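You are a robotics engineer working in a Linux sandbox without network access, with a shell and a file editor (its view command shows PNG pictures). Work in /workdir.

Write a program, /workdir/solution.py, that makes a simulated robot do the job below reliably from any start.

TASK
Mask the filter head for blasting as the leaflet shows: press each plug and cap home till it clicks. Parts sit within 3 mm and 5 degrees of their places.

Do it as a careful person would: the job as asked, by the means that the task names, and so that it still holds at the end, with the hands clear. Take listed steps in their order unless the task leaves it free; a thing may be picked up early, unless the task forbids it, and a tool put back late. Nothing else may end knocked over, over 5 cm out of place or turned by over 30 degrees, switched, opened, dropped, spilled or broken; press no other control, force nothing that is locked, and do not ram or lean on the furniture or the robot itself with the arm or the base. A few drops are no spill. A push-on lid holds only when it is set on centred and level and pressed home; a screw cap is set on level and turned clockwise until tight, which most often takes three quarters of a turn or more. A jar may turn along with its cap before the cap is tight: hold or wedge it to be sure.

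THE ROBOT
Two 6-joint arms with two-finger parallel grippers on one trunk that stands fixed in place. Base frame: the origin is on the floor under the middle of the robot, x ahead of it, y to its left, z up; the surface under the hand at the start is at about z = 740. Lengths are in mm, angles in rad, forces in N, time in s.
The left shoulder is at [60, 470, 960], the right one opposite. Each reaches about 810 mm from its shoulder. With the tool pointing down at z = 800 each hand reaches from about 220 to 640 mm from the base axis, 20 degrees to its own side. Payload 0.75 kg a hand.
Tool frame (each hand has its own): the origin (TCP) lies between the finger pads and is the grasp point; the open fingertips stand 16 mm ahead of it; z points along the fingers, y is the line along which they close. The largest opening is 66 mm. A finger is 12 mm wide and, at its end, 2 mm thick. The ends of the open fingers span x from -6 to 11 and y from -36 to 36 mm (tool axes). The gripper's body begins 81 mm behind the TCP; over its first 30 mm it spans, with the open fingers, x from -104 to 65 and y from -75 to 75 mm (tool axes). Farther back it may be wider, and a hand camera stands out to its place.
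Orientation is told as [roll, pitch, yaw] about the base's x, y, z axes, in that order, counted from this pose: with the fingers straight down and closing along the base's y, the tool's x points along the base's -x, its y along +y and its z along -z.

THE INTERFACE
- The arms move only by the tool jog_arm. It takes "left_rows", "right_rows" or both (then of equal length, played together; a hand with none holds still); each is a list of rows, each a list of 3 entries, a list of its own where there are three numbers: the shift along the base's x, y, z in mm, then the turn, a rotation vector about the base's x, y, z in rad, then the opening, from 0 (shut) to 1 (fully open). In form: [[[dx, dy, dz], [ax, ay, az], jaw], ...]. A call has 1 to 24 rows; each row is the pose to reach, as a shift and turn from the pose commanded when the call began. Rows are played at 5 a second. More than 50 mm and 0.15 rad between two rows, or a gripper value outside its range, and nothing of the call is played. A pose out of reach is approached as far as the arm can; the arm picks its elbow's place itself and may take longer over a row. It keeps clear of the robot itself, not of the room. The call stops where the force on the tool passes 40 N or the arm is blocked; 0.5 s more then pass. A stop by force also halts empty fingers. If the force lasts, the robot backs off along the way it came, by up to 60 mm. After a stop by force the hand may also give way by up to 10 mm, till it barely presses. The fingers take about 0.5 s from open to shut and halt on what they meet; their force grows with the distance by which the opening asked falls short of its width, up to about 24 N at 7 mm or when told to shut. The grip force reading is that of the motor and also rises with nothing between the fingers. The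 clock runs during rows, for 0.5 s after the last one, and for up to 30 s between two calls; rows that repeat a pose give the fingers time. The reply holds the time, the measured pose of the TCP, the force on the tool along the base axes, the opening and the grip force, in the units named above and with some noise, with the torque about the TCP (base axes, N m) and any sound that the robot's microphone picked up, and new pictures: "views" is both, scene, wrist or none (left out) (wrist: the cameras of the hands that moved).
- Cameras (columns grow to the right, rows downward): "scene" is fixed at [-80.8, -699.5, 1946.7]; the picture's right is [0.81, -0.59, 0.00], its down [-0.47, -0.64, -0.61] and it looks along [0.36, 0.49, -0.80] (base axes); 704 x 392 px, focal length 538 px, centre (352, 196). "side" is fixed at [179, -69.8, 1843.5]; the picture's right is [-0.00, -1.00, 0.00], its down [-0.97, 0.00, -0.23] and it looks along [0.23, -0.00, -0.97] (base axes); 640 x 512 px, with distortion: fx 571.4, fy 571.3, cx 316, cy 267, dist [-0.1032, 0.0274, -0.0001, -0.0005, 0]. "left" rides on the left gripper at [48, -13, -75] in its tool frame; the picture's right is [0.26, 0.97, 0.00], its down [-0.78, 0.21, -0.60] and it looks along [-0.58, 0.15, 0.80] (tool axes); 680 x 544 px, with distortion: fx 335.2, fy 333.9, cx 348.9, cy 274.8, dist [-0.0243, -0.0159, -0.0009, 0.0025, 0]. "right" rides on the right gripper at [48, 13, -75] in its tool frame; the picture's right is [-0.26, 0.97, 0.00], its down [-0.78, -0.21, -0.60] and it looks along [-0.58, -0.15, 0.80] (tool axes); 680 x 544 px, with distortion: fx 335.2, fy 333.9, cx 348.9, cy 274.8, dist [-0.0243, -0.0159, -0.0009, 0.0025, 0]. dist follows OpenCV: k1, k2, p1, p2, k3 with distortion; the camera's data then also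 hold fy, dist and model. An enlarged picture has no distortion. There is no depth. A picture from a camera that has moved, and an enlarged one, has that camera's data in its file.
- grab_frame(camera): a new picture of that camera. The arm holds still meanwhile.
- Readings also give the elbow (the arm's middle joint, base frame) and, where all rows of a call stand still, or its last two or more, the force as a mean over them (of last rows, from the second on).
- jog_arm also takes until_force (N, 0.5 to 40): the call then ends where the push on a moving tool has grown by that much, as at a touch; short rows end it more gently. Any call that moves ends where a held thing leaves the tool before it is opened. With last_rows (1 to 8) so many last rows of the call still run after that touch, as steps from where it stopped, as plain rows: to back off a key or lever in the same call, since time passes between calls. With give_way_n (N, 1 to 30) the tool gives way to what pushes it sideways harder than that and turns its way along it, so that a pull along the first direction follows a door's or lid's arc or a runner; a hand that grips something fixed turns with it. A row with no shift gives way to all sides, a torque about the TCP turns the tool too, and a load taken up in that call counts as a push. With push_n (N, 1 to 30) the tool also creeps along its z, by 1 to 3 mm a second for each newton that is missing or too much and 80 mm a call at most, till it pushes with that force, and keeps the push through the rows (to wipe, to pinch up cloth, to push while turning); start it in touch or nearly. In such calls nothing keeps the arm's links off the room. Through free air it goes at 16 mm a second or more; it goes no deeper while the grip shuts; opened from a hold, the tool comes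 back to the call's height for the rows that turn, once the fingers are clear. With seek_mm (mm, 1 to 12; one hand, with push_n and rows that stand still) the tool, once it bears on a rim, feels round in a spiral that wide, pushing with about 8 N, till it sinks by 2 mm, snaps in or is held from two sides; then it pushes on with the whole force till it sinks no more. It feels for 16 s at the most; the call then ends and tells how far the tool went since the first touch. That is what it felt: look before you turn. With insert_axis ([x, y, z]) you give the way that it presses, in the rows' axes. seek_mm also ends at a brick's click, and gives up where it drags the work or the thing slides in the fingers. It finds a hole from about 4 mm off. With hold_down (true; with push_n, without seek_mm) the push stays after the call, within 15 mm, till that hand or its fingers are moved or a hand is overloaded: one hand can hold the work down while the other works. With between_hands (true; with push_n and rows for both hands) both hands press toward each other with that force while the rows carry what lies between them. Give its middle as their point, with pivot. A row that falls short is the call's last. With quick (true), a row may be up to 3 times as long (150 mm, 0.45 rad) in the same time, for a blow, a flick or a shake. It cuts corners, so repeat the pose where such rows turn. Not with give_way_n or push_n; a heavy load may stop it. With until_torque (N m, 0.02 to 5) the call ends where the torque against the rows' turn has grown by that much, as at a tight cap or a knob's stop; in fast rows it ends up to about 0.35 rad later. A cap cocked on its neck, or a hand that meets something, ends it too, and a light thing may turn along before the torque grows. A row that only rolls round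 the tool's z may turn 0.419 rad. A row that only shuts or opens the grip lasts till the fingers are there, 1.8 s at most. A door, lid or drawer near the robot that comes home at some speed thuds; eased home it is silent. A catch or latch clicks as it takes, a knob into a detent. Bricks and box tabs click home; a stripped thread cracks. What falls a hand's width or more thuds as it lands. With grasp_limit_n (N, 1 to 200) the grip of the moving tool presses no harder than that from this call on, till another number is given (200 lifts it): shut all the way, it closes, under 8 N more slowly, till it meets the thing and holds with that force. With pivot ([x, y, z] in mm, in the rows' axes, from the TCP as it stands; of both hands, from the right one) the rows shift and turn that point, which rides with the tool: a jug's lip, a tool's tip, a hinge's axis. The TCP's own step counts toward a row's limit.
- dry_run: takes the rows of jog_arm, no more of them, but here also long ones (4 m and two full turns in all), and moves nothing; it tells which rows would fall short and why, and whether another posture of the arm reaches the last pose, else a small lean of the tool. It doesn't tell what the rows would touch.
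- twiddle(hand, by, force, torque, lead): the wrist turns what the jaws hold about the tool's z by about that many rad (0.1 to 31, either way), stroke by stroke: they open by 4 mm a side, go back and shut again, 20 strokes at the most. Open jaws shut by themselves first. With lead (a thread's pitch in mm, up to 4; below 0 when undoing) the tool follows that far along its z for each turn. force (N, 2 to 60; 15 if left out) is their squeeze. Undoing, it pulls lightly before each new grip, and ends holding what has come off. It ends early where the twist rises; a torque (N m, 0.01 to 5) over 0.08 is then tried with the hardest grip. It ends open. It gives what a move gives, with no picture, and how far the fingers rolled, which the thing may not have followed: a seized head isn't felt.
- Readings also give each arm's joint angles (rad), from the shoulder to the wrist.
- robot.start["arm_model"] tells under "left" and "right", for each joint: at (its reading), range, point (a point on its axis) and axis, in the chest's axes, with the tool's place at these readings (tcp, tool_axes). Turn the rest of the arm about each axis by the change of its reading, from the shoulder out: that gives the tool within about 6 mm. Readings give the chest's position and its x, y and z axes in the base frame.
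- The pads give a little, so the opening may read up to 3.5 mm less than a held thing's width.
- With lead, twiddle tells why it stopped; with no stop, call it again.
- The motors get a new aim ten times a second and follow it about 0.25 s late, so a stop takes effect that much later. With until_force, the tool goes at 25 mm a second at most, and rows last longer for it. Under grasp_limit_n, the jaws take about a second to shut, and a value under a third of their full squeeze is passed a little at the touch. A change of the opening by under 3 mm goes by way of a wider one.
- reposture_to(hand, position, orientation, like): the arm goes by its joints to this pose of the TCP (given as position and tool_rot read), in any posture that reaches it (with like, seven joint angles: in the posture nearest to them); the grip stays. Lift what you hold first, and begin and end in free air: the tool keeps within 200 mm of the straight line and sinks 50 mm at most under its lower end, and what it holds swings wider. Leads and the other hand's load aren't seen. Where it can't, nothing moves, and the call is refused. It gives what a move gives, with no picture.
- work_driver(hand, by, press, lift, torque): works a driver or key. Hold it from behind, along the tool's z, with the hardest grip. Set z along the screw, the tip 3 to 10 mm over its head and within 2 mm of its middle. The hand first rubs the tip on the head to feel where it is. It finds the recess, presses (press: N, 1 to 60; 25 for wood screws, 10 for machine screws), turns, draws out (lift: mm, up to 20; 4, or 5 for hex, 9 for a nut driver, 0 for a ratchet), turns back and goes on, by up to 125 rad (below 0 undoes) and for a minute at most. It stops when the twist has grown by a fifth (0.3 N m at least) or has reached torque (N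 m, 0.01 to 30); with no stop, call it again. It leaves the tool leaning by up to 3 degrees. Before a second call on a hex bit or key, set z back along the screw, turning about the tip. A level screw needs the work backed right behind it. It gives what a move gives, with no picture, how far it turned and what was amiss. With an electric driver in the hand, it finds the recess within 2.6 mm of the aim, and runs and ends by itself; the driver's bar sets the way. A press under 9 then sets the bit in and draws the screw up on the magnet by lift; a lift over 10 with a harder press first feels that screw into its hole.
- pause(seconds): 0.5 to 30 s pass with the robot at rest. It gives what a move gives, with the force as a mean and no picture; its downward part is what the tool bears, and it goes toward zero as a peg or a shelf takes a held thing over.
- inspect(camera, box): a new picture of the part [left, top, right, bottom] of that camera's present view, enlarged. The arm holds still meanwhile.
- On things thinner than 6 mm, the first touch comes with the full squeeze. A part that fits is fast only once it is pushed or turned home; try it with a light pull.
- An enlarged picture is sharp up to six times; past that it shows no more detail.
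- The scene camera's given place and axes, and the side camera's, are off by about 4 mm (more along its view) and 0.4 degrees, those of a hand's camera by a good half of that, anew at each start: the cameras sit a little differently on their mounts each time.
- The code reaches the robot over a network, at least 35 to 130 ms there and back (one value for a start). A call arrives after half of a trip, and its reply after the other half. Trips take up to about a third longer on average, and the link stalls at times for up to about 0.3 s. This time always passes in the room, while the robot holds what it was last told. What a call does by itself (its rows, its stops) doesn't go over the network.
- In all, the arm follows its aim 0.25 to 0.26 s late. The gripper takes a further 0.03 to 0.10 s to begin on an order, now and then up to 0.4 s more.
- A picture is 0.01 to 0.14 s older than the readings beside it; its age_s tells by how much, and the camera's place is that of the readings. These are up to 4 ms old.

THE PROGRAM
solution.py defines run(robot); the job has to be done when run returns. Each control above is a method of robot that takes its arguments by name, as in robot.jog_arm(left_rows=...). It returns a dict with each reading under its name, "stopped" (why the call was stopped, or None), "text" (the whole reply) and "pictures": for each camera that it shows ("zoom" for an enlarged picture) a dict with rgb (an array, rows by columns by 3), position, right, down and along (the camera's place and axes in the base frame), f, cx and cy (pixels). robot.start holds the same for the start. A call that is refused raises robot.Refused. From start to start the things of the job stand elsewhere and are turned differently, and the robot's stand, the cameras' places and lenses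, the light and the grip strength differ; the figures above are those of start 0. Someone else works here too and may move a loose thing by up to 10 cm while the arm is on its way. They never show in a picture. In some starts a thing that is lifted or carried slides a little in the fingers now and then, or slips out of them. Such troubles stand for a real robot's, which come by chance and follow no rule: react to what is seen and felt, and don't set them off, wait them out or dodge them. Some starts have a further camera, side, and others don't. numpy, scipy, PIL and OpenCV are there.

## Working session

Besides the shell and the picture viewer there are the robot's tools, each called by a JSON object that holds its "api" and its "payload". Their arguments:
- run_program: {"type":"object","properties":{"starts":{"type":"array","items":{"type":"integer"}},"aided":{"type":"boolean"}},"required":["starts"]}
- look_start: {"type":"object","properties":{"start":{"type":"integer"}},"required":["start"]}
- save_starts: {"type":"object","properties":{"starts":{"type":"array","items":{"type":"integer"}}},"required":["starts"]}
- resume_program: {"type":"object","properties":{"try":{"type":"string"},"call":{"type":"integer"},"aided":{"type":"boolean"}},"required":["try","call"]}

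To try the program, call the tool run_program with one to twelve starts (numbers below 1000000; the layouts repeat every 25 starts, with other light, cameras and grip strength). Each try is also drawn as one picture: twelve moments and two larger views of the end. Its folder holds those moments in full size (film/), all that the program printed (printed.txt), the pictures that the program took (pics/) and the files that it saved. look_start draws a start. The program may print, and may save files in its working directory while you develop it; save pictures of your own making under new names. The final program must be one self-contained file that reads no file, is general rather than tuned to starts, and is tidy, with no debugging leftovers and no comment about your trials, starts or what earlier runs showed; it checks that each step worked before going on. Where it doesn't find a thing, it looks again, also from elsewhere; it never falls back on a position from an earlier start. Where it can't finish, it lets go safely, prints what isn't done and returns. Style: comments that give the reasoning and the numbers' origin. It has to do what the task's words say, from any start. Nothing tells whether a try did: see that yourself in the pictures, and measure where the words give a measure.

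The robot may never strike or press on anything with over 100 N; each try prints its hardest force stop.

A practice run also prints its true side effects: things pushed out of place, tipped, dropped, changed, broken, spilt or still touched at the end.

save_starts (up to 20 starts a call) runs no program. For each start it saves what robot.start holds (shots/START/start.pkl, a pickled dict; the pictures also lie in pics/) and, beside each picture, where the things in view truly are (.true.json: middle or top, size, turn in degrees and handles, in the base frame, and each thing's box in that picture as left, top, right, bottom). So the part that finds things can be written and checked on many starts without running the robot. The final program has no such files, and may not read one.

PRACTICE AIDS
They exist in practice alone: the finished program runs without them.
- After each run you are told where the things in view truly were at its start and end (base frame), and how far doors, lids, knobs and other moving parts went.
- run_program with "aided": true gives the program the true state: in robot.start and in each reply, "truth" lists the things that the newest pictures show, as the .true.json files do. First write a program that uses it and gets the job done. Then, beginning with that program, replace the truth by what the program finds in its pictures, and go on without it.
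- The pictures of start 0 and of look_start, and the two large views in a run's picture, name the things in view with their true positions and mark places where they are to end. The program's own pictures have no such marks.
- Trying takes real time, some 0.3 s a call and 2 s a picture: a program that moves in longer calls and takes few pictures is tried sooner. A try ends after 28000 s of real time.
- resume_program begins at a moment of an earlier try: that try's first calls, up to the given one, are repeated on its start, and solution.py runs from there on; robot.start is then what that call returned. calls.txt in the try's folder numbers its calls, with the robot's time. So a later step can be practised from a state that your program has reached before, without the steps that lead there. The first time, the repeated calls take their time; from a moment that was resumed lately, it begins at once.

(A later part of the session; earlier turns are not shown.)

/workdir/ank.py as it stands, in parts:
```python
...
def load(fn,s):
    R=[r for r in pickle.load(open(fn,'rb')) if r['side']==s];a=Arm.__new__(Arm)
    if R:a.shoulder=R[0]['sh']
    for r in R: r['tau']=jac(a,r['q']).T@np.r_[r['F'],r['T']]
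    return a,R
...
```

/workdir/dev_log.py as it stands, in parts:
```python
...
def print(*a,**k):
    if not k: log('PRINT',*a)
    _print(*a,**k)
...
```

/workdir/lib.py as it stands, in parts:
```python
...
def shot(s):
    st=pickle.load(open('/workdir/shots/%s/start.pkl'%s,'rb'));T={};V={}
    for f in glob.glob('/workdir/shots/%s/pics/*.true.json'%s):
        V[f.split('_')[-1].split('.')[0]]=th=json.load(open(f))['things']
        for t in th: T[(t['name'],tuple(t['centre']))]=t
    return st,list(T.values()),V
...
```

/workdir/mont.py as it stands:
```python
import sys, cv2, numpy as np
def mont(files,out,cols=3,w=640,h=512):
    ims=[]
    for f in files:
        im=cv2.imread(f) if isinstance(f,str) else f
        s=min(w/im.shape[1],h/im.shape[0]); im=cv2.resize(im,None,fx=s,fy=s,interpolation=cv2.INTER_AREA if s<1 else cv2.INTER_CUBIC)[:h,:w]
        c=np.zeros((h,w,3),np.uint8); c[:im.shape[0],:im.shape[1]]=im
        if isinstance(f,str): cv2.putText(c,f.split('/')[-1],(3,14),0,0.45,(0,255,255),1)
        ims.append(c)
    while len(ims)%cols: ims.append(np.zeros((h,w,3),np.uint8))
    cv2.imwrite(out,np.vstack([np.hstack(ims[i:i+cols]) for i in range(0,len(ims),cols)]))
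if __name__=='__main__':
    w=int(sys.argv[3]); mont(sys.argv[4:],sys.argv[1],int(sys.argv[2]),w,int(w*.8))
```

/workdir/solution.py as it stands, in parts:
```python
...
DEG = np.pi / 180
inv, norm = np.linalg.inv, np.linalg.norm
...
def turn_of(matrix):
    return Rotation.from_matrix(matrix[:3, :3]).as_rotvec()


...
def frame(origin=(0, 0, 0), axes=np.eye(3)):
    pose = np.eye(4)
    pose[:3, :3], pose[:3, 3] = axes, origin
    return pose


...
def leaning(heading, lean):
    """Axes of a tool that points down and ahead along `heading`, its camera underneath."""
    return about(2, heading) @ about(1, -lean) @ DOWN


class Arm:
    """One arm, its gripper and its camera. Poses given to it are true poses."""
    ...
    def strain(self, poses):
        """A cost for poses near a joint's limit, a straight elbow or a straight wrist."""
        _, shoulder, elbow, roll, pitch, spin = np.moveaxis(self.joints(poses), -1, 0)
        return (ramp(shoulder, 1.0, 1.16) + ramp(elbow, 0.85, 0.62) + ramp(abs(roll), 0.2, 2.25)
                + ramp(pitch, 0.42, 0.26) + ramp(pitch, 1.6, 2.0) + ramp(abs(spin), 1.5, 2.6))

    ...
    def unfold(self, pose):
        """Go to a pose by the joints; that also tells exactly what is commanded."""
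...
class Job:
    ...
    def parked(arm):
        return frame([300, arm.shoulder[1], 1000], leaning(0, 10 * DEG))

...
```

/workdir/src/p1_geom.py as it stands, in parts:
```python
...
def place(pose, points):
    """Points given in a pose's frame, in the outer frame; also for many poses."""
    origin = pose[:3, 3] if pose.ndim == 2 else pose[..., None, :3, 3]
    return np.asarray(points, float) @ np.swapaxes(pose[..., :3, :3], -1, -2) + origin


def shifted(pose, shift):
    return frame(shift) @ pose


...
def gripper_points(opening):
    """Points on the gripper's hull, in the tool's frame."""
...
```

```bash
cd /workdir && python3 -c "
import pickle,glob
o=pickle.load(open(sorted(glob.glob('runs/*/dry.pkl'))[-1],'rb'))
print(o[0][4])
for l,y,x,p,r in o: print(l,y,x,r['text'][:170].replace('\n',' '))
"
```

```text
{'stopped': None, 'text': "left hand would fall short: row 2 (row 2: the arm would meet the robot's body; short by 50.0 mm and 0.0 rad; no clear posture reaches the last pose from here)", 'left hand would fall short': "row 2 (row 2: the arm would meet the robot's body; short by 50.0 mm and 0.0 rad; no clear posture reaches the last pose from here)", 'truth': [{'name': 'filter head', 'centre': [495.0, -150.0, 761.0], 'size': [244.0, 156.0, 43.0], 'yaw': -90.0, 'tilt': 0, 'foot_top_z': [740.0, 783.0]}, {'name': 'yellow spigot cap', 'centre': [442.0, -471.0, 750.0], 'size': [47.0, 47.0, 21.0], 'yaw': 149.0, 'tilt': 0, 'foot_top_z': [740.0, 761.0]}, {'name': 'blue masking plug', 'centre': [623.0, -13.0, 756.0], 'size': [35.0, 35.0, 32.0], 'yaw': 129.0, 'tilt': 0, 'foot_top_z': [740.0, 772.0]}, {'name': 'blue masking plug', 'centre': [502.0, 303.0, 756.0], 'size': [35.0, 35.0, 32.0], 'yaw': 155.0, 'tilt': 0, 'foot_top_z': [740.0, 772.0]}, {'name': 'green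 masking plug', 'centre': [328.0, -46.0, 756.0], 'size': [25.0, 25.0, 32.0], 'yaw': 152.0, 'tilt': 0, 'foot_top_z': [740.0, 772.0]}, {'name': 'green masking plug', 'centre': [634.0, 45.0, 756.0], 'size': [25.0, 25.0, 32.0], 'yaw': -130.0, 'tilt': 0, 'foot_top_z': [740.0, 772.0]}, {'name': 'green masking plug', 'centre': [629.0, -121.0, 756.0], 'size': [25.0, 25.0, 32.0], 'yaw': -167.0, 'tilt': 0, 'foot_top_z': [740.0, 772.0]}, {'name': 'orange masking plug', 'centre': [330.0, -132.0, 756.0], 'size': [19.0, 19.0, 32.0], 'yaw': -113.0, 'tilt': 0, 'foot_top_z': [740.0, 772.0]}, {'name': 'orange masking plug', 'centre': [340.0, -183.0, 756.0], 'size': [19.0, 19.0, 32.0], 'yaw': -18.0, 'tilt': 0, 'foot_top_z': [740.0, 772.0]}, {'name': 'red stud cap', 'centre': [483.0, -312.0, 752.0], 'size': [16.0, 16.0, 24.0], 'yaw': 158.0, 'tilt': 0, 'foot_top_z': [740.0, 764.0]}, {'name': 'red stud cap', 'centre': [556.0, -319.0, 752.0], 'size': [16.0, 16.0, 24.0], 'yaw': 2.0, 'tilt': 0, 'foot_top_z': [740.0, 764.0]}, {'name': 'red stud cap', 'centre': [589.0, -404.0, 752.0], 'size': [16.0, 16.0, 24.0], 'yaw': 97.0, 'tilt': 0, 'foot_top_z': [740.0, 764.0]}, {'name': 'red stud cap', 'centre': [361.0, -281.0, 752.0], 'size': [16.0, 16.0, 24.0], 'yaw': 28.0, 'tilt': 0, 'foot_top_z': [740.0, 764.0]}]}
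10 -100 200 left hand would fall short: row 2 (row 2: the arm would meet the robot's body; short by 50.0 mm and 0.0 rad; no clear posture reaches the last pose from here)
10 -100 230 left hand would fall short: row 2 (row 2: the arm would meet the robot's body; short by 21.0 mm and 0.0 rad; no clear posture reaches the last pose from here)
10 -100 260 left hand would fall short: row 1 (row 1: joint 2 at its end (1 is at the shoulder); short by 17.0 mm and 0.035 rad; another posture of the arm reaches the last pose)
10 -100 290 left hand would fall short: row 1, 2 (row 1: the arm is stretched; short by 33.0 mm and 0.07 rad; another posture of the arm reaches the last pose)
10 -100 320 left hand would fall short: row 1, 2 (row 1: the arm is stretched; short by 51.0 mm and 0.087 rad; another posture of the arm reaches the last pose)
10 0 200 left hand would fall short: row 2 (row 2: the arm would meet the robot's body; short by 52.0 mm and 0.0 rad; no clear posture reaches the last pose from here)
10 0 230 left hand would fall short: row 2 (row 2: the arm would meet the robot's body; short by 22.0 mm and 0.0 rad; no clear posture reaches the last pose from here; it does wit
10 0 260 every row is in reach
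10 0 290 every row is in reach
10 0 320 every row is in reach
10 100 200 left hand would fall short: row 2 (row 2: the arm would meet the robot's body; short by 52.0 mm and 0.0 rad; no clear posture reaches the last pose from here)
10 100 230 left hand would fall short: row 2 (row 2: the arm would meet the robot's body; short by 24.0 mm and 0.0 rad; no clear posture reaches the last pose from here; it does wit
10 100 260 every row is in reach
10 100 290 every row is in reach
10 100 320 every row is in reach
10 200 200 left hand would fall short: row 2 (row 2: the arm would meet the robot's body; short by 52.0 mm and 0.0 rad; no clear posture reaches the last pose from here)
10 200 230 left hand would fall short: row 2 (row 2: the arm would meet the robot's body; short by 23.0 mm and 0.0 rad; no clear posture reaches the last pose from here; it does wit
10 200 260 every row is in reach
10 200 290 every row is in reach
10 200 320 every row is in reach
30 -200 200 left hand would fall short: row 1, 2 (row 1: joint 2 at its end (1 is at the shoulder); short by 15.0 mm and 0.035 rad; no clear posture reaches the last pose from here)
30 -200 230 left hand would fall short: row 1, 2 (row 1: joint 2 at its end (1 is at the shoulder); short by 28.0 mm and 0.052 rad; no clear posture reaches the last pose from here)
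30 -100 200 left hand would fall short: row 2 (row 2: the arm would meet the robot's body; short by 56.0 mm and 0.0 rad; no clear posture reaches the last pose from here)
30 -100 230 left hand would fall short: row 2 (row 2: the arm would meet the robot's body; short by 27.0 mm and 0.0 rad; no clear posture reaches the last pose from here; it does wit
30 -100 260 left hand would fall short: row 2 (row 2: the arm would meet the robot's body; short by 5.0 mm and 0.0 rad; no clear posture reaches the last pose from here; it does with
30 -100 290 every row is in reach
30 -100 320 every row is in reach
30 0 200 left hand would fall short: row 2 (row 2: the arm would meet the robot's body; short by 57.0 mm and 0.0 rad; no clear posture reaches the last pose from here)
30 0 230 left hand would fall short: row 2 (row 2: the arm would meet the robot's body; short by 29.0 mm and 0.0 rad; no clear posture reaches the last pose from here; it does wit
30 0 260 left hand would fall short: row 2 (row 2: the arm would meet the robot's body; short by 7.0 mm and 0.0 rad; no clear posture reaches the last pose from here; it does with
30 0 290 every row is in reach
30 0 320 every row is in reach
30 100 200 left hand would fall short: row 2 (row 2: the arm would meet the robot's body; short by 59.0 mm and 0.0 rad; no clear posture reaches the last pose from here)
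30 100 230 left hand would fall short: row 2 (row 2: the arm would meet the robot's body; short by 32.0 mm and 0.0 rad; no clear posture reaches the last pose from here; it does wit
30 100 260 left hand would fall short: row 2 (row 2: the arm would meet the robot's body; short by 9.0 mm and 0.0 rad; no clear posture reaches the last pose from here; it does with
30 100 290 every row is in reach
30 100 320 every row is in reach
30 200 200 left hand would fall short: row 2 (row 2: the arm would meet the robot's body; short by 59.0 mm and 0.0 rad; no clear posture reaches the last pose from here)
30 200 230 left hand would fall short: row 2 (row 2: the arm can't take that pose from this posture; short by 55.0 mm and 0.0 rad; no clear posture reaches the last pose from here)
30 200 260 left hand would fall short: row 2 (row 2: the arm can't take that pose from this posture; short by 55.0 mm and 0.0 rad; no clear posture reaches the last pose from here; 
30 200 290 left hand would fall short: row 2 (row 2: the arm can't take that pose from this posture; short by 44.0 mm and 0.0 rad; another posture of the arm reaches the last pose)
30 200 320 left hand would fall short: row 2 (row 2: the arm can't take that pose from this posture; short by 32.0 mm and 0.0 rad; another posture of the arm reaches the last pose)
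45 -200 200 left hand would fall short: row 2 (row 2: the arm would meet the robot's body; short by 65.0 mm and 0.0 rad; no clear posture reaches the last pose from here)
45 -200 230 left hand would fall short: row 2 (row 2: the arm would meet the robot's body; short by 33.0 mm and 0.0 rad; no clear posture reaches the last pose from here)
45 -200 260 left hand would fall short: row 2 (row 2: the arm would meet the robot's body; short by 15.0 mm and 0.0 rad; no clear posture reaches the last pose from here; it does wit
45 -200 290 left hand would fall short: row 1 (row 1: joint 2 at its end (1 is at the shoulder); short by 5.0 mm and 0.017 rad; another posture of the arm reaches the last pose)
45 -200 320 left hand would fall short: row 1 (row 1: joint 2 at its end (1 is at the shoulder); short by 22.0 mm and 0.035 rad; another posture of the arm reaches the last pose)
45 -100 200 left hand would fall short: row 2 (row 2: the arm would meet the robot's body; short by 64.0 mm and 0.0 rad; no clear posture reaches the last pose from here)
45 -100 230 left hand would fall short: row 2 (row 2: the arm would meet the robot's body; short by 33.0 mm and 0.0 rad; no clear posture reaches the last pose from here; it does wit
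45 -100 260 left hand would fall short: row 2 (row 2: the arm would meet the robot's body; short by 15.0 mm and 0.0 rad; no clear posture reaches the last pose from here; it does wit
45 -100 290 every row is in reach
45 -100 320 every row is in reach
45 0 200 left hand would fall short: row 2 (row 2: the arm would meet the robot's body; short by 68.0 mm and 0.0 rad; no clear posture reaches the last pose from here)
45 0 230 left hand would fall short: row 2 (row 2: the arm would meet the robot's body; short by 35.0 mm and 0.0 rad; no clear posture reaches the last pose from here)
45 0 260 left hand would fall short: row 2 (row 2: the arm would meet the robot's body; short by 18.0 mm and 0.0 rad; no clear posture reaches the last pose from here; it does wit
45 0 290 every row is in reach
45 0 320 every row is in reach
45 100 200 left hand would fall short: row 2 (row 2: the arm would meet the robot's body; short by 69.0 mm and 0.0 rad; no clear posture reaches the last pose from here)
45 100 230 left hand would fall short: row 2 (row 2: the arm would meet the robot's body; short by 38.0 mm and 0.0 rad; no clear posture reaches the last pose from here)
45 100 260 left hand would fall short: row 2 (row 2: the arm would meet the robot's body; short by 23.0 mm and 0.017 rad; no clear posture reaches the last pose from here; it does w
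45 100 290 every row is in reach
45 100 320 every row is in reach
45 200 200 left hand would fall short: row 2 (row 2: the arm would meet the robot's body; short by 71.0 mm and 0.0 rad; no clear posture reaches the last pose from here)
45 200 230 left hand would fall short: row 2 (row 2: the arm would meet the robot's body; short by 42.0 mm and 0.017 rad; no clear posture reaches the last pose from here)
45 200 260 left hand would fall short: row 2 (row 2: joint 6 at its end (1 is at the shoulder); short by 37.0 mm and 0.017 rad; no clear posture reaches the last pose from here; it 
45 200 290 left hand would fall short: row 2 (row 2: joint 6 at its end (1 is at the shoulder); short by 36.0 mm and 0.017 rad; another posture of the arm reaches the last pose)
45 200 320 left hand would fall short: row 2 (row 2: joint 6 at its end (1 is at the shoulder); short by 33.0 mm and 0.017 rad; another posture of the arm reaches the last pose)
```

```bash
cd /workdir && cat > exp_dry.py <<'EOF'

def run(robot):
    import pickle
    arms=[Arm(robot,s) for s in('left','right')]
    for a in arms: a.unfold(Job.parked(a))
    a=arms[0];out=[]
    for z in (765,830,900):
      for y in (0,100,200,300,400,470,560,650):
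       for lean,head in ((0,None),(0,0),(20,None),(20,-30),(40,None),(40,-30)):
            h=np.arctan2(y-470,170) if head is None else head*DEG
            way=[frame([x,y,z],leaning(h,lean*DEG)) for x in range(330,130,-10)]
            way=[p for p in way if np.isfinite(a.strain(p))]
            if len(way)<2: continue
            r=robot.dry_run(left_rows=[[(q-a.aim)[:3,3].tolist(),turn_of(q@inv(a.aim)).tolist(),.5] for q in [frame([400,300,950],leaning(-.4,0))]+way])
            out.append((z,y,lean,h,way,r['text']))
    pickle.dump(out,open('dry.pkl','wb'))
EOF
cat src/p*.py exp_dry.py > solution.py
```

```text
(no output)
```

{"api": "run_program", "payload": {"starts": [3], "aided": true}}

```text
start 3: the program ran to its end; ended at 10 s after 137 calls; force stops 0; side effects: none; picture: runs/019_start3/film.png
truly, at the start (base frame, mm): filter head middle [495.0, -150.0, 761.0], turned -90.0 degrees; yellow spigot cap middle [442.0, -471.0, 750.0], turned 149.0 degrees; blue masking plug middle [623.0, -13.0, 756.0], turned 129.0 degrees; blue masking plug middle [502.0, 303.0, 756.0], turned 155.0 degrees; green masking plug middle [328.0, -46.0, 756.0], turned 152.0 degrees; green masking plug middle [634.0, 45.0, 756.0], turned -130.0 degrees; green masking plug middle [629.0, -121.0, 756.0], turned -167.0 degrees; orange masking plug middle [330.0, -132.0, 756.0], turned -113.0 degrees; orange masking plug middle [340.0, -183.0, 756.0], turned -18.0 degrees; red stud cap middle [483.0, -312.0, 752.0], turned 158.0 degrees; red stud cap middle [556.0, -319.0, 752.0], turned 2.0 degrees; red stud cap middle [589.0, -404.0, 752.0], turned 97.0 degrees; red stud cap middle [361.0, -281.0, 752.0], turned 28.0 degrees; plug block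 middle [486.0, 131.0, 749.0], turned -90.0 degrees
truly, at the end (base frame, mm): filter head middle [495.0, -150.0, 761.0], turned -90.0 degrees; yellow spigot cap middle [442.0, -471.0, 750.0], turned 149.0 degrees; blue masking plug middle [623.0, -13.0, 756.0], turned 129.0 degrees; blue masking plug middle [502.0, 303.0, 756.0], turned 155.0 degrees; green masking plug middle [328.0, -46.0, 756.0], turned 152.0 degrees; green masking plug middle [634.0, 45.0, 756.0], turned -130.0 degrees; green masking plug middle [629.0, -121.0, 756.0], turned -167.0 degrees; orange masking plug middle [330.0, -132.0, 756.0], turned -113.0 degrees; orange masking plug middle [340.0, -183.0, 756.0], turned -18.0 degrees; red stud cap middle [483.0, -312.0, 752.0], turned 158.0 degrees; red stud cap middle [556.0, -319.0, 752.0], turned 2.0 degrees; red stud cap middle [589.0, -404.0, 752.0], turned 97.0 degrees; red stud cap middle [361.0, -281.0, 752.0], turned 28.0 degrees
```

```bash
cd /workdir && cat > t7.py <<'EOF'
from lib import *
import re
o=pickle.load(open(sorted(glob.glob('runs/*/dry.pkl'))[-1],'rb'))
for z,y,l,h,way,t in o:
    m=re.search(r"\(row (\d+): ([^;]*); short by ([\d.]+)",t)
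    hull=gripper_points(33)
    if m and 'body' in m[2] and int(m[1])>2:
        p=shifted(way[int(m[1])-2],[float(m[3]),0,0]);P=place(p,hull);i=P[:,0].argmin();print(z,y,l,round(h/DEG),'x',p[0,3],'hull',P[i],hull[i])
    elif not m: P=place(way[-1],hull);print(z,y,l,round(h/DEG),'free to',way[-1][0,3],P[P[:,0].argmin()])
X=np.array([t['centre'] for s in range(25) for t in shot(s)[1] if 'cap' in t['name'] or 'masking' in t['name']])
print(X.min(0),X.max(0),np.sort(X[:,0])[:12],np.sort(X[:,0])[-25:])
EOF
python3 t7.py
```

```text
765 0 0 -70 x 244.0 hull [161.6   7.4 846. ] [ 35. -75. -81.]
765 0 0 0 x 234.0 hull [168.  28. 846.] [ 66.  28. -81.]
765 0 20 -70 x 262.0 hull [170.9  31.5 829.1] [ 35. -75. -81.]
765 0 20 -30 x 264.0 hull [145.6  16.4 937.5] [  45.  -45. -200.]
765 0 40 -30 x 281.0 hull [117.3  42.5 889.3] [  45.  -45. -200.]
765 100 0 -65 x 244.0 hull [161.2 100.5 846. ] [ 35. -75. -81.]
765 100 0 0 x 233.0 hull [167. 128. 846.] [ 66.  28. -81.]
765 100 20 -65 x 264.0 hull [170.6 123.7 829.1] [ 35. -75. -81.]
765 100 20 -30 x 264.0 hull [145.6 116.4 937.5] [  45.  -45. -200.]
765 100 40 -65 free to 290.0 [181.  229.4 889.3]
765 100 40 -30 x 282.0 hull [118.3 142.5 889.3] [  45.  -45. -200.]
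765 200 0 -58 x 244.0 hull [161.9 189.7 846. ] [ 35. -75. -81.]
765 200 0 0 x 234.0 hull [168. 228. 846.] [ 66.  28. -81.]
765 300 0 -45 x 240.0 hull [162.2 271.7 846. ] [ 35. -75. -81.]
765 300 0 0 x 234.0 hull [168. 328. 846.] [ 66.  28. -81.]
765 400 0 -22 x 232.0 hull [160.3 399.2 846. ] [ 66. -28. -81.]
765 400 0 0 x 234.0 hull [168. 428. 846.] [ 66.  28. -81.]
765 470 0 0 x 233.0 hull [167. 498. 846.] [ 66.  28. -81.]
765 470 0 0 x 233.0 hull [167. 498. 846.] [ 66.  28. -81.]
765 470 20 -30 x 264.0 hull [145.6 486.4 937.5] [  45.  -45. -200.]
765 560 0 28 x 231.0 hull [159.6 553.9 846. ] [ 66.  28. -81.]
765 560 0 0 x 233.0 hull [167. 588. 846.] [ 66.  28. -81.]
765 560 20 -30 x 264.0 hull [145.6 576.4 937.5] [  45.  -45. -200.]
765 560 40 -30 free to 320.0 [156.3 602.5 889.3]
765 650 0 47 x 197.0 hull [118.4 676.1 846. ] [ 35.  75. -81.]
765 650 0 0 x 207.0 hull [141. 678. 846.] [ 66.  28. -81.]
765 650 20 -30 x 245.0 hull [126.6 666.4 937.5] [  45.  -45. -200.]
765 650 40 -30 x 247.0 hull [ 83.3 692.5 889.3] [  45.  -45. -200.]
830 0 0 -70 x 224.0 hull [141.6   7.4 911. ] [ 35. -75. -81.]
830 0 0 0 x 191.0 hull [125.  28. 911.] [ 66.  28. -81.]
830 0 20 -70 x 227.0 hull [135.9  31.5 894.1] [ 35. -75. -81.]
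830 0 20 -30 x 215.0 hull [  96.6   16.4 1002.5] [  45.  -45. -200.]
830 0 40 -30 x 225.0 hull [ 61.3  42.5 954.3] [  45.  -45. -200.]
830 100 0 -65 x 223.0 hull [140.2 100.5 911. ] [ 35. -75. -81.]
830 100 0 0 x 191.0 hull [125. 128. 911.] [ 66.  28. -81.]
830 100 20 -65 x 226.0 hull [132.6 123.7 894.1] [ 35. -75. -81.]
830 100 20 -30 x 215.0 hull [  96.6  116.4 1002.5] [  45.  -45. -200.]
830 100 40 -30 x 224.0 hull [ 60.3 142.5 954.3] [  45.  -45. -200.]
830 200 0 -58 x 221.0 hull [138.9 189.7 911. ] [ 35. -75. -81.]
830 200 0 0 x 191.0 hull [125. 228. 911.] [ 66.  28. -81.]
830 200 20 -58 x 225.0 hull [ 127.9  269.7 1002.5] [  45.  -45. -200.]
830 200 20 -30 x 215.0 hull [  96.6  216.4 1002.5] [  45.  -45. -200.]
830 200 40 -30 x 224.0 hull [ 60.3 242.5 954.3] [  45.  -45. -200.]
830 300 0 -45 x 217.0 hull [139.2 271.7 911. ] [ 35. -75. -81.]
830 300 0 0 x 191.0 hull [125. 328. 911.] [ 66.  28. -81.]
830 300 20 -45 x 222.0 hull [ 111.9  346.4 1002.5] [  45.  -45. -200.]
830 300 20 -30 x 215.0 hull [  96.6  316.4 1002.5] [  45.  -45. -200.]
830 400 0 -22 x 206.0 hull [134.3 399.2 911. ] [ 66. -28. -81.]
830 400 0 0 x 194.0 hull [128. 428. 911.] [ 66.  28. -81.]
830 400 20 -22 x 247.0 hull [ 127.5  400.5 1002.5] [  45.  -45. -200.]
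830 400 20 -30 x 246.0 hull [ 127.6  416.4 1002.5] [  45.  -45. -200.]
830 470 0 0 x 208.0 hull [142. 498. 911.] [ 66.  28. -81.]
830 470 0 0 x 208.0 hull [142. 498. 911.] [ 66.  28. -81.]
830 470 20 0 x 251.0 hull [ 140.3  515.  1002.5] [  45.   45. -200.]
830 470 20 -30 x 250.0 hull [ 131.6  486.4 1002.5] [  45.  -45. -200.]
830 470 40 -30 x 272.0 hull [108.3 512.5 954.3] [  45.  -45. -200.]
830 560 0 28 x 210.0 hull [138.6 553.9 911. ] [ 66.  28. -81.]
830 560 0 0 x 196.0 hull [130. 588. 911.] [ 66.  28. -81.]
830 560 20 28 x 239.0 hull [ 120.1  548.  1002.5] [  45.   45. -200.]
830 560 20 -30 x 230.0 hull [ 111.6  576.4 1002.5] [  45.  -45. -200.]
830 560 40 28 x 257.0 hull [ 91.9 523.5 954.3] [  45.   45. -200.]
830 560 40 -30 x 252.0 hull [ 88.3 602.5 954.3] [  45.  -45. -200.]
830 650 0 47 free to 140.0 [ 61.4 676.1 911. ]
830 650 0 0 free to 140.0 [ 74. 678. 911.]
830 650 20 47 free to 140.0 [  31.3  600.4 1002.5]
830 650 20 -30 free to 140.0 [  21.6  666.4 1002.5]
830 650 40 -30 free to 140.0 [-23.7 692.5 954.3]
900 0 0 -70 free to 140.0 [ 57.6   7.4 981. ]
900 0 0 0 free to 140.0 [ 74.  28. 981.]
900 0 20 -70 free to 140.0 [ 48.9  31.5 964.1]
900 0 20 -30 free to 140.0 [  21.6   16.4 1072.5]
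900 0 40 -70 free to 140.0 [  42.2  138.  1024.3]
900 0 40 -30 free to 140.0 [ -23.7   42.5 1024.3]
900 100 0 -65 free to 140.0 [ 57.2 100.5 981. ]
900 100 0 0 free to 140.0 [ 74. 128. 981.]
900 100 20 -65 free to 140.0 [ 46.6 123.7 964.1]
900 100 20 -30 free to 140.0 [  21.6  116.4 1072.5]
900 100 40 -65 free to 140.0 [  31.   229.4 1024.3]
900 100 40 -30 free to 140.0 [ -23.7  142.5 1024.3]
900 200 0 -58 free to 140.0 [ 57.9 189.7 981. ]
900 200 0 0 free to 140.0 [ 74. 228. 981.]
900 200 20 -58 free to 140.0 [  42.9  269.7 1072.5]
900 200 20 -30 free to 140.0 [  21.6  216.4 1072.5]
900 200 40 -58 free to 140.0 [  15.1  314.  1024.3]
900 200 40 -30 free to 140.0 [ -23.7  242.5 1024.3]
900 300 0 -45 free to 140.0 [ 62.2 271.7 981. ]
900 300 0 0 free to 140.0 [ 74. 328. 981.]
900 300 20 -45 free to 140.0 [  29.9  346.4 1072.5]
900 300 20 -30 free to 140.0 [  21.6  316.4 1072.5]
900 300 40 -45 free to 140.0 [  -7.1  383.5 1024.3]
900 300 40 -30 free to 140.0 [ -23.7  342.5 1024.3]
900 400 0 -22 x 160.0 hull [ 88.3 399.2 981. ] [ 66. -28. -81.]
900 400 0 0 x 174.0 hull [108. 428. 981.] [ 66.  28. -81.]
900 400 20 -22 x 164.0 hull [  44.5  400.5 1072.5] [  45.  -45. -200.]
900 400 20 -30 x 172.0 hull [  53.6  416.4 1072.5] [  45.  -45. -200.]
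900 400 40 -22 x 220.0 hull [  52.1  420.5 1024.3] [  45.  -45. -200.]
900 400 40 -30 x 219.0 hull [  55.3  442.5 1024.3] [  45.  -45. -200.]
900 470 0 0 x 176.0 hull [110. 498. 981.] [ 66.  28. -81.]
900 470 0 0 x 176.0 hull [110. 498. 981.] [ 66.  28. -81.]
900 470 20 0 x 194.0 hull [  83.3  515.  1072.5] [  45.   45. -200.]
900 470 20 -30 x 187.0 hull [  68.6  486.4 1072.5] [  45.  -45. -200.]
900 470 40 0 x 231.0 hull [  68.   515.  1024.3] [  45.   45. -200.]
900 470 40 -30 x 224.0 hull [  60.3  512.5 1024.3] [  45.  -45. -200.]
900 560 0 28 x 154.0 hull [ 82.6 553.9 981. ] [ 66.  28. -81.]
900 560 0 0 x 171.0 hull [105. 588. 981.] [ 66.  28. -81.]
900 560 20 28 x 156.0 hull [  37.1  548.  1072.5] [  45.   45. -200.]
900 560 20 -30 x 182.0 hull [  63.6  576.4 1072.5] [  45.  -45. -200.]
900 560 40 28 x 217.0 hull [  51.9  523.5 1024.3] [  45.   45. -200.]
900 560 40 -30 x 189.0 hull [  25.3  602.5 1024.3] [  45.  -45. -200.]
900 650 0 47 free to 140.0 [ 61.4 676.1 981. ]
900 650 0 0 free to 140.0 [ 74. 678. 981.]
900 650 20 47 free to 140.0 [  31.3  600.4 1072.5]
900 650 20 -30 free to 140.0 [  21.6  666.4 1072.5]
900 650 40 47 free to 140.0 [  -4.7  562.4 1024.3]
900 650 40 -30 free to 140.0 [ -23.7  692.5 1024.3]
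[ 266. -571.  749.] [725. 579. 763.] [266. 267. 274. 278. 279. 281. 283. 291. 292. 295. 295. 295.] [653. 654. 661. 661. 662. 664. 666. 668. 670. 673. 674. 676. 678. 681. 681. 682. 687. 697. 699. 705. 708. 708. 717. 720. 725.]
```

```bash
cd /workdir
cat > solution.py <<'EOF'
def run(robot):
    def show(r):
        print(r['t'],r['right_position'],r['right_gripper_width'],[(t['centre'],t['tilt']) for t in r.get('truth',[]) if 'green' in t['name']])
    show(robot.start)
    r=robot.jog_arm(right_rows=[[[0,0,0],[0,0,0],38/66]],views='wrist');show(r)
    robot.inspect(camera='right',box=[200,50,480,280])
    for w in (30,25,20,15,8):
        r=robot.jog_arm(right_rows=[[[0,0,0],[0,0,0],w/66]]*2,views='wrist');show(r)
EOF
sed -n 138,146p runs/017_start3/calls.txt
```

```text
138 243.6 s inspect
139 245.7 s jog_arm
140 247.6 s jog_arm
141 249.6 s jog_arm
142 251.1 s jog_arm
143 252.3 s jog_arm
144 253.4 s jog_arm
145 254.6 s jog_arm
146 260.0 s jog_arm
```

{"api": "resume_program", "payload": {"try": "017_start3", "call": 142, "aided": true}}

```text
start 3: the program ran to its end; ended at 257 s after 7 calls; force stops 0; side effects: mk green2 is still touched; picture: runs/020_start3/film.png
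truly, at the start (base frame, mm): filter head middle [495.0, -150.0, 761.0], turned -90.0 degrees; yellow spigot cap middle [442.0, -471.0, 750.0], turned 149.0 degrees; blue masking plug middle [623.0, -13.0, 756.0], turned 129.0 degrees; blue masking plug middle [502.0, 303.0, 756.0], turned 155.0 degrees; green masking plug middle [328.0, -46.0, 756.0], turned 152.0 degrees; green masking plug middle [634.0, 45.0, 756.0], turned -130.0 degrees; green masking plug middle [629.0, -121.0, 756.0], turned -167.0 degrees; orange masking plug middle [330.0, -132.0, 756.0], turned -113.0 degrees; orange masking plug middle [340.0, -183.0, 756.0], turned -18.0 degrees; red stud cap middle [483.0, -312.0, 752.0], turned 158.0 degrees; red stud cap middle [556.0, -319.0, 752.0], turned 2.0 degrees; red stud cap middle [589.0, -404.0, 752.0], turned 97.0 degrees; red stud cap middle [361.0, -281.0, 752.0], turned 28.0 degrees; plug block middle [486.0, 131.0, 749.0], turned -90.0 degrees
truly, at the end (base frame, mm): filter head middle [495.0, -150.0, 761.0], turned -90.0 degrees; yellow spigot cap middle [495.0, -150.0, 777.0], turned 110.0 degrees; blue masking plug middle [495.0, -224.0, 781.0], turned -138.0 degrees; blue masking plug middle [495.0, -76.0, 781.0], turned 79.0 degrees; green masking plug middle [549.0, -102.0, 781.0], turned 94.0 degrees; green masking plug middle [634.0, 45.0, 756.0], turned -130.0 degrees; green masking plug middle [629.0, -123.0, 756.0], turned -172.0 degrees; orange masking plug middle [330.0, -132.0, 756.0], turned -113.0 degrees; orange masking plug middle [340.0, -183.0, 756.0], turned -18.0 degrees; red stud cap middle [483.0, -312.0, 752.0], turned 158.0 degrees; red stud cap middle [556.0, -319.0, 752.0], turned 2.0 degrees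; red stud cap middle [589.0, -404.0, 752.0], turned 97.0 degrees; red stud cap middle [361.0, -281.0, 752.0], turned 28.0 degrees; leaflet middle [793.0, -237.0, 873.0], turned -86.0 degrees; plug block middle [486.0, 131.0, 749.0], turned -90.0 degrees
251.1 [622.6, -115.6, 772.5] 37.6 [([549.0, -102.0, 781.0], 0), ([634.0, 45.0, 756.0], 0), ([629.0, -121.0, 756.0], 0)]
251.8 [622.8, -115.6, 772.5] 37.6 [([549.0, -102.0, 781.0], 0), ([634.0, 45.0, 756.0], 0), ([629.0, -121.0, 756.0], 0)]
252.9 [624.1, -115.4, 772.3] 29.6 [([549.0, -102.0, 781.0], 0), ([634.0, 45.0, 756.0], 0), ([629.0, -121.0, 756.0], 0)]
254.0 [623.6, -115.5, 771.3] 24.6 [([549.0, -102.0, 781.0], 0), ([634.0, 45.0, 756.0], 0), ([629.0, -121.0, 756.0], 0)]
255.5 [623.8, -116.0, 771.1] 23.6 [([549.0, -102.0, 781.0], 0), ([634.0, 45.0, 756.0], 0), ([630.0, -122.0, 757.0], 1)]
256.5 [623.7, -116.2, 770.9] 23.6 [([549.0, -102.0, 781.0], 0), ([634.0, 45.0, 756.0], 0), ([630.0, -122.0, 756.0], 1)]
257.4 [623.5, -116.5, 770.6] 23.6 [([549.0, -102.0, 781.0], 0), ([634.0, 45.0, 756.0], 0), ([629.0, -123.0, 756.0], 1)]
```

```bash
cd /workdir && ls runs/020_start3/pics | grep png | tail -8; P=runs/020_start3/pics; python3 mont.py v/a.png 2 640 $(ls $P/*zoom.png | tail -1) $(ls $P/*right.png | tail -1)
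```

```text
172_right.png
173_zoom.png
174_right.png
176_right.png
177_right.png
178_right.png
179_right.png
```

View /workdir/v/a.png

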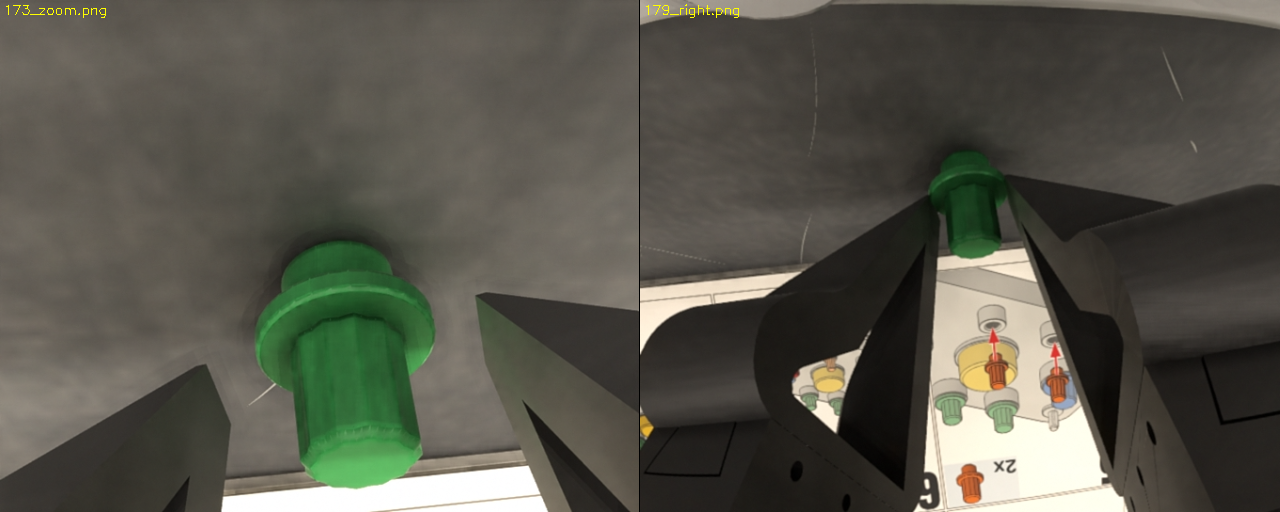

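```bash
cd /workdir && P=runs/017_start3/pics; python3 mont.py v/a.png 2 700 $P/003_scene.png $P/004_side.png; cat t4.py t6.py
```

```text
from lib import *
for k in KINDS: print(k.name,[(round(angle(p[:3,2],UP)/DEG),round(p[2,3],1)) for p in k.rests])
for cams in(('side','scene'),('scene',)):
  E=[];nb=0;LE=[]
  for s in SHOTS[::1 if len(cams)==2 else 2]:
    st,T,V=shot(s);b=Bench();pics=[Picture(st['pictures'][c]) for c in cams];pics.sort(key=lambda p:p.pose[2,2])
    b.find_leaflet(pics)
    if not b.find_head(pics): print(s,'no head');continue
    b.find_block(pics)
    for p in pics:b.note_parts(p)
    msg=[]
    for t in T:
        c=np.array(t['centre'])
        if t['name']=='filter head':
            if norm(b.head[:2,3]-c[:2])>20 or abs((np.arctan2(b.head[1,0],b.head[0,0])/DEG-t['yaw']+180)%360-180)>4: msg+=['HEAD']
        if t['name']=='plug block':
            if b.block is None: nb+=1
            elif norm(b.block[:2,3]-c[:2])>25: msg+=['block',b.block[:2,3]-c[:2]]
        if 'leaflet' in t['name'] and b.leaflet is not None: LE.append([*(place(b.leaflet,[96,0,0])-c)[:2],np.arctan2(b.leaflet[1,0],b.leaflet[0,0])/DEG-t['yaw']-90])
    P=list(b.parts);vis={(t['name'],tuple(t['centre'])) for c in cams for t in V[c]}
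    for t in T:
        k=[k for k in KINDS if k.name.split()[0]==t['name'].split()[0]]
        if not k:continue
        c=np.array(t['centre']);m=[p for p in P if p.kind is k[0] and norm(p.middle-c)<45]
        if m: p=min(m,key=lambda p:norm(p.middle-c));P.remove(p);E.append(norm((p.middle-c)[:2]))
        elif (t['name'],tuple(t['centre'])) in vis: msg+=['miss',t['name'][0],c[:2]]
    for p in P: msg+=['extra',p.kind.name[0],p.middle[:2].round()]
    if b.leaflet is None: msg+=['noleaflet']
    if msg:print(s,*msg)
  print(cams,np.percentile(E,[50,90,99]),'noblock',nb,len(LE),np.mean(LE,0),np.std(LE,0))
from lib import *
class Rb: pass
def setup(s):
    st,T,V=shot(s);r=Rb();r.start=st;j=Job(r);b=j.bench;pics=[Picture(st['pictures'][c]) for c in('side','scene')];pics.sort(key=lambda p:p.pose[2,2])
    b.find_leaflet(pics);b.find_head(pics);b.find_block(pics)
    for t in T:
        for k in KINDS:
            if k.name.split()[0]==t['name'].split()[0]: b.parts.append(Part(k,frame([*t['centre'][:2],740])))
    return j,b
if __name__=='__main__':
  for s in range(25):
    j,b=setup(s);t0=time.time();out=[];arm=None
    for k in KINDS:
        for it in range(10):
            P=[p for p in b.parts if p.kind is k]
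            if not P or not b.open_seats(k):break
            pl=Planner(b,j.arms,k);p,seat=pl.pairing(P,arm);m=pl.route(p,seat,arm);arm=m.arm;h=inv(m.grasp)@p.pose
            out.append('%s%s%d%s:%.1f'%(k.name[0],arm.side[0].upper(),round(np.arctan2(-h[0,2],-h[2,2])/DEG),'' if m.goal.seat else '*',m.cost))
            if m.goal.seat: b.parts.remove(p);b.done.append((k,seat))
            else: p.pose=m.goal.pose
    print(s,'%ds'%(time.time()-t0),*out)
```

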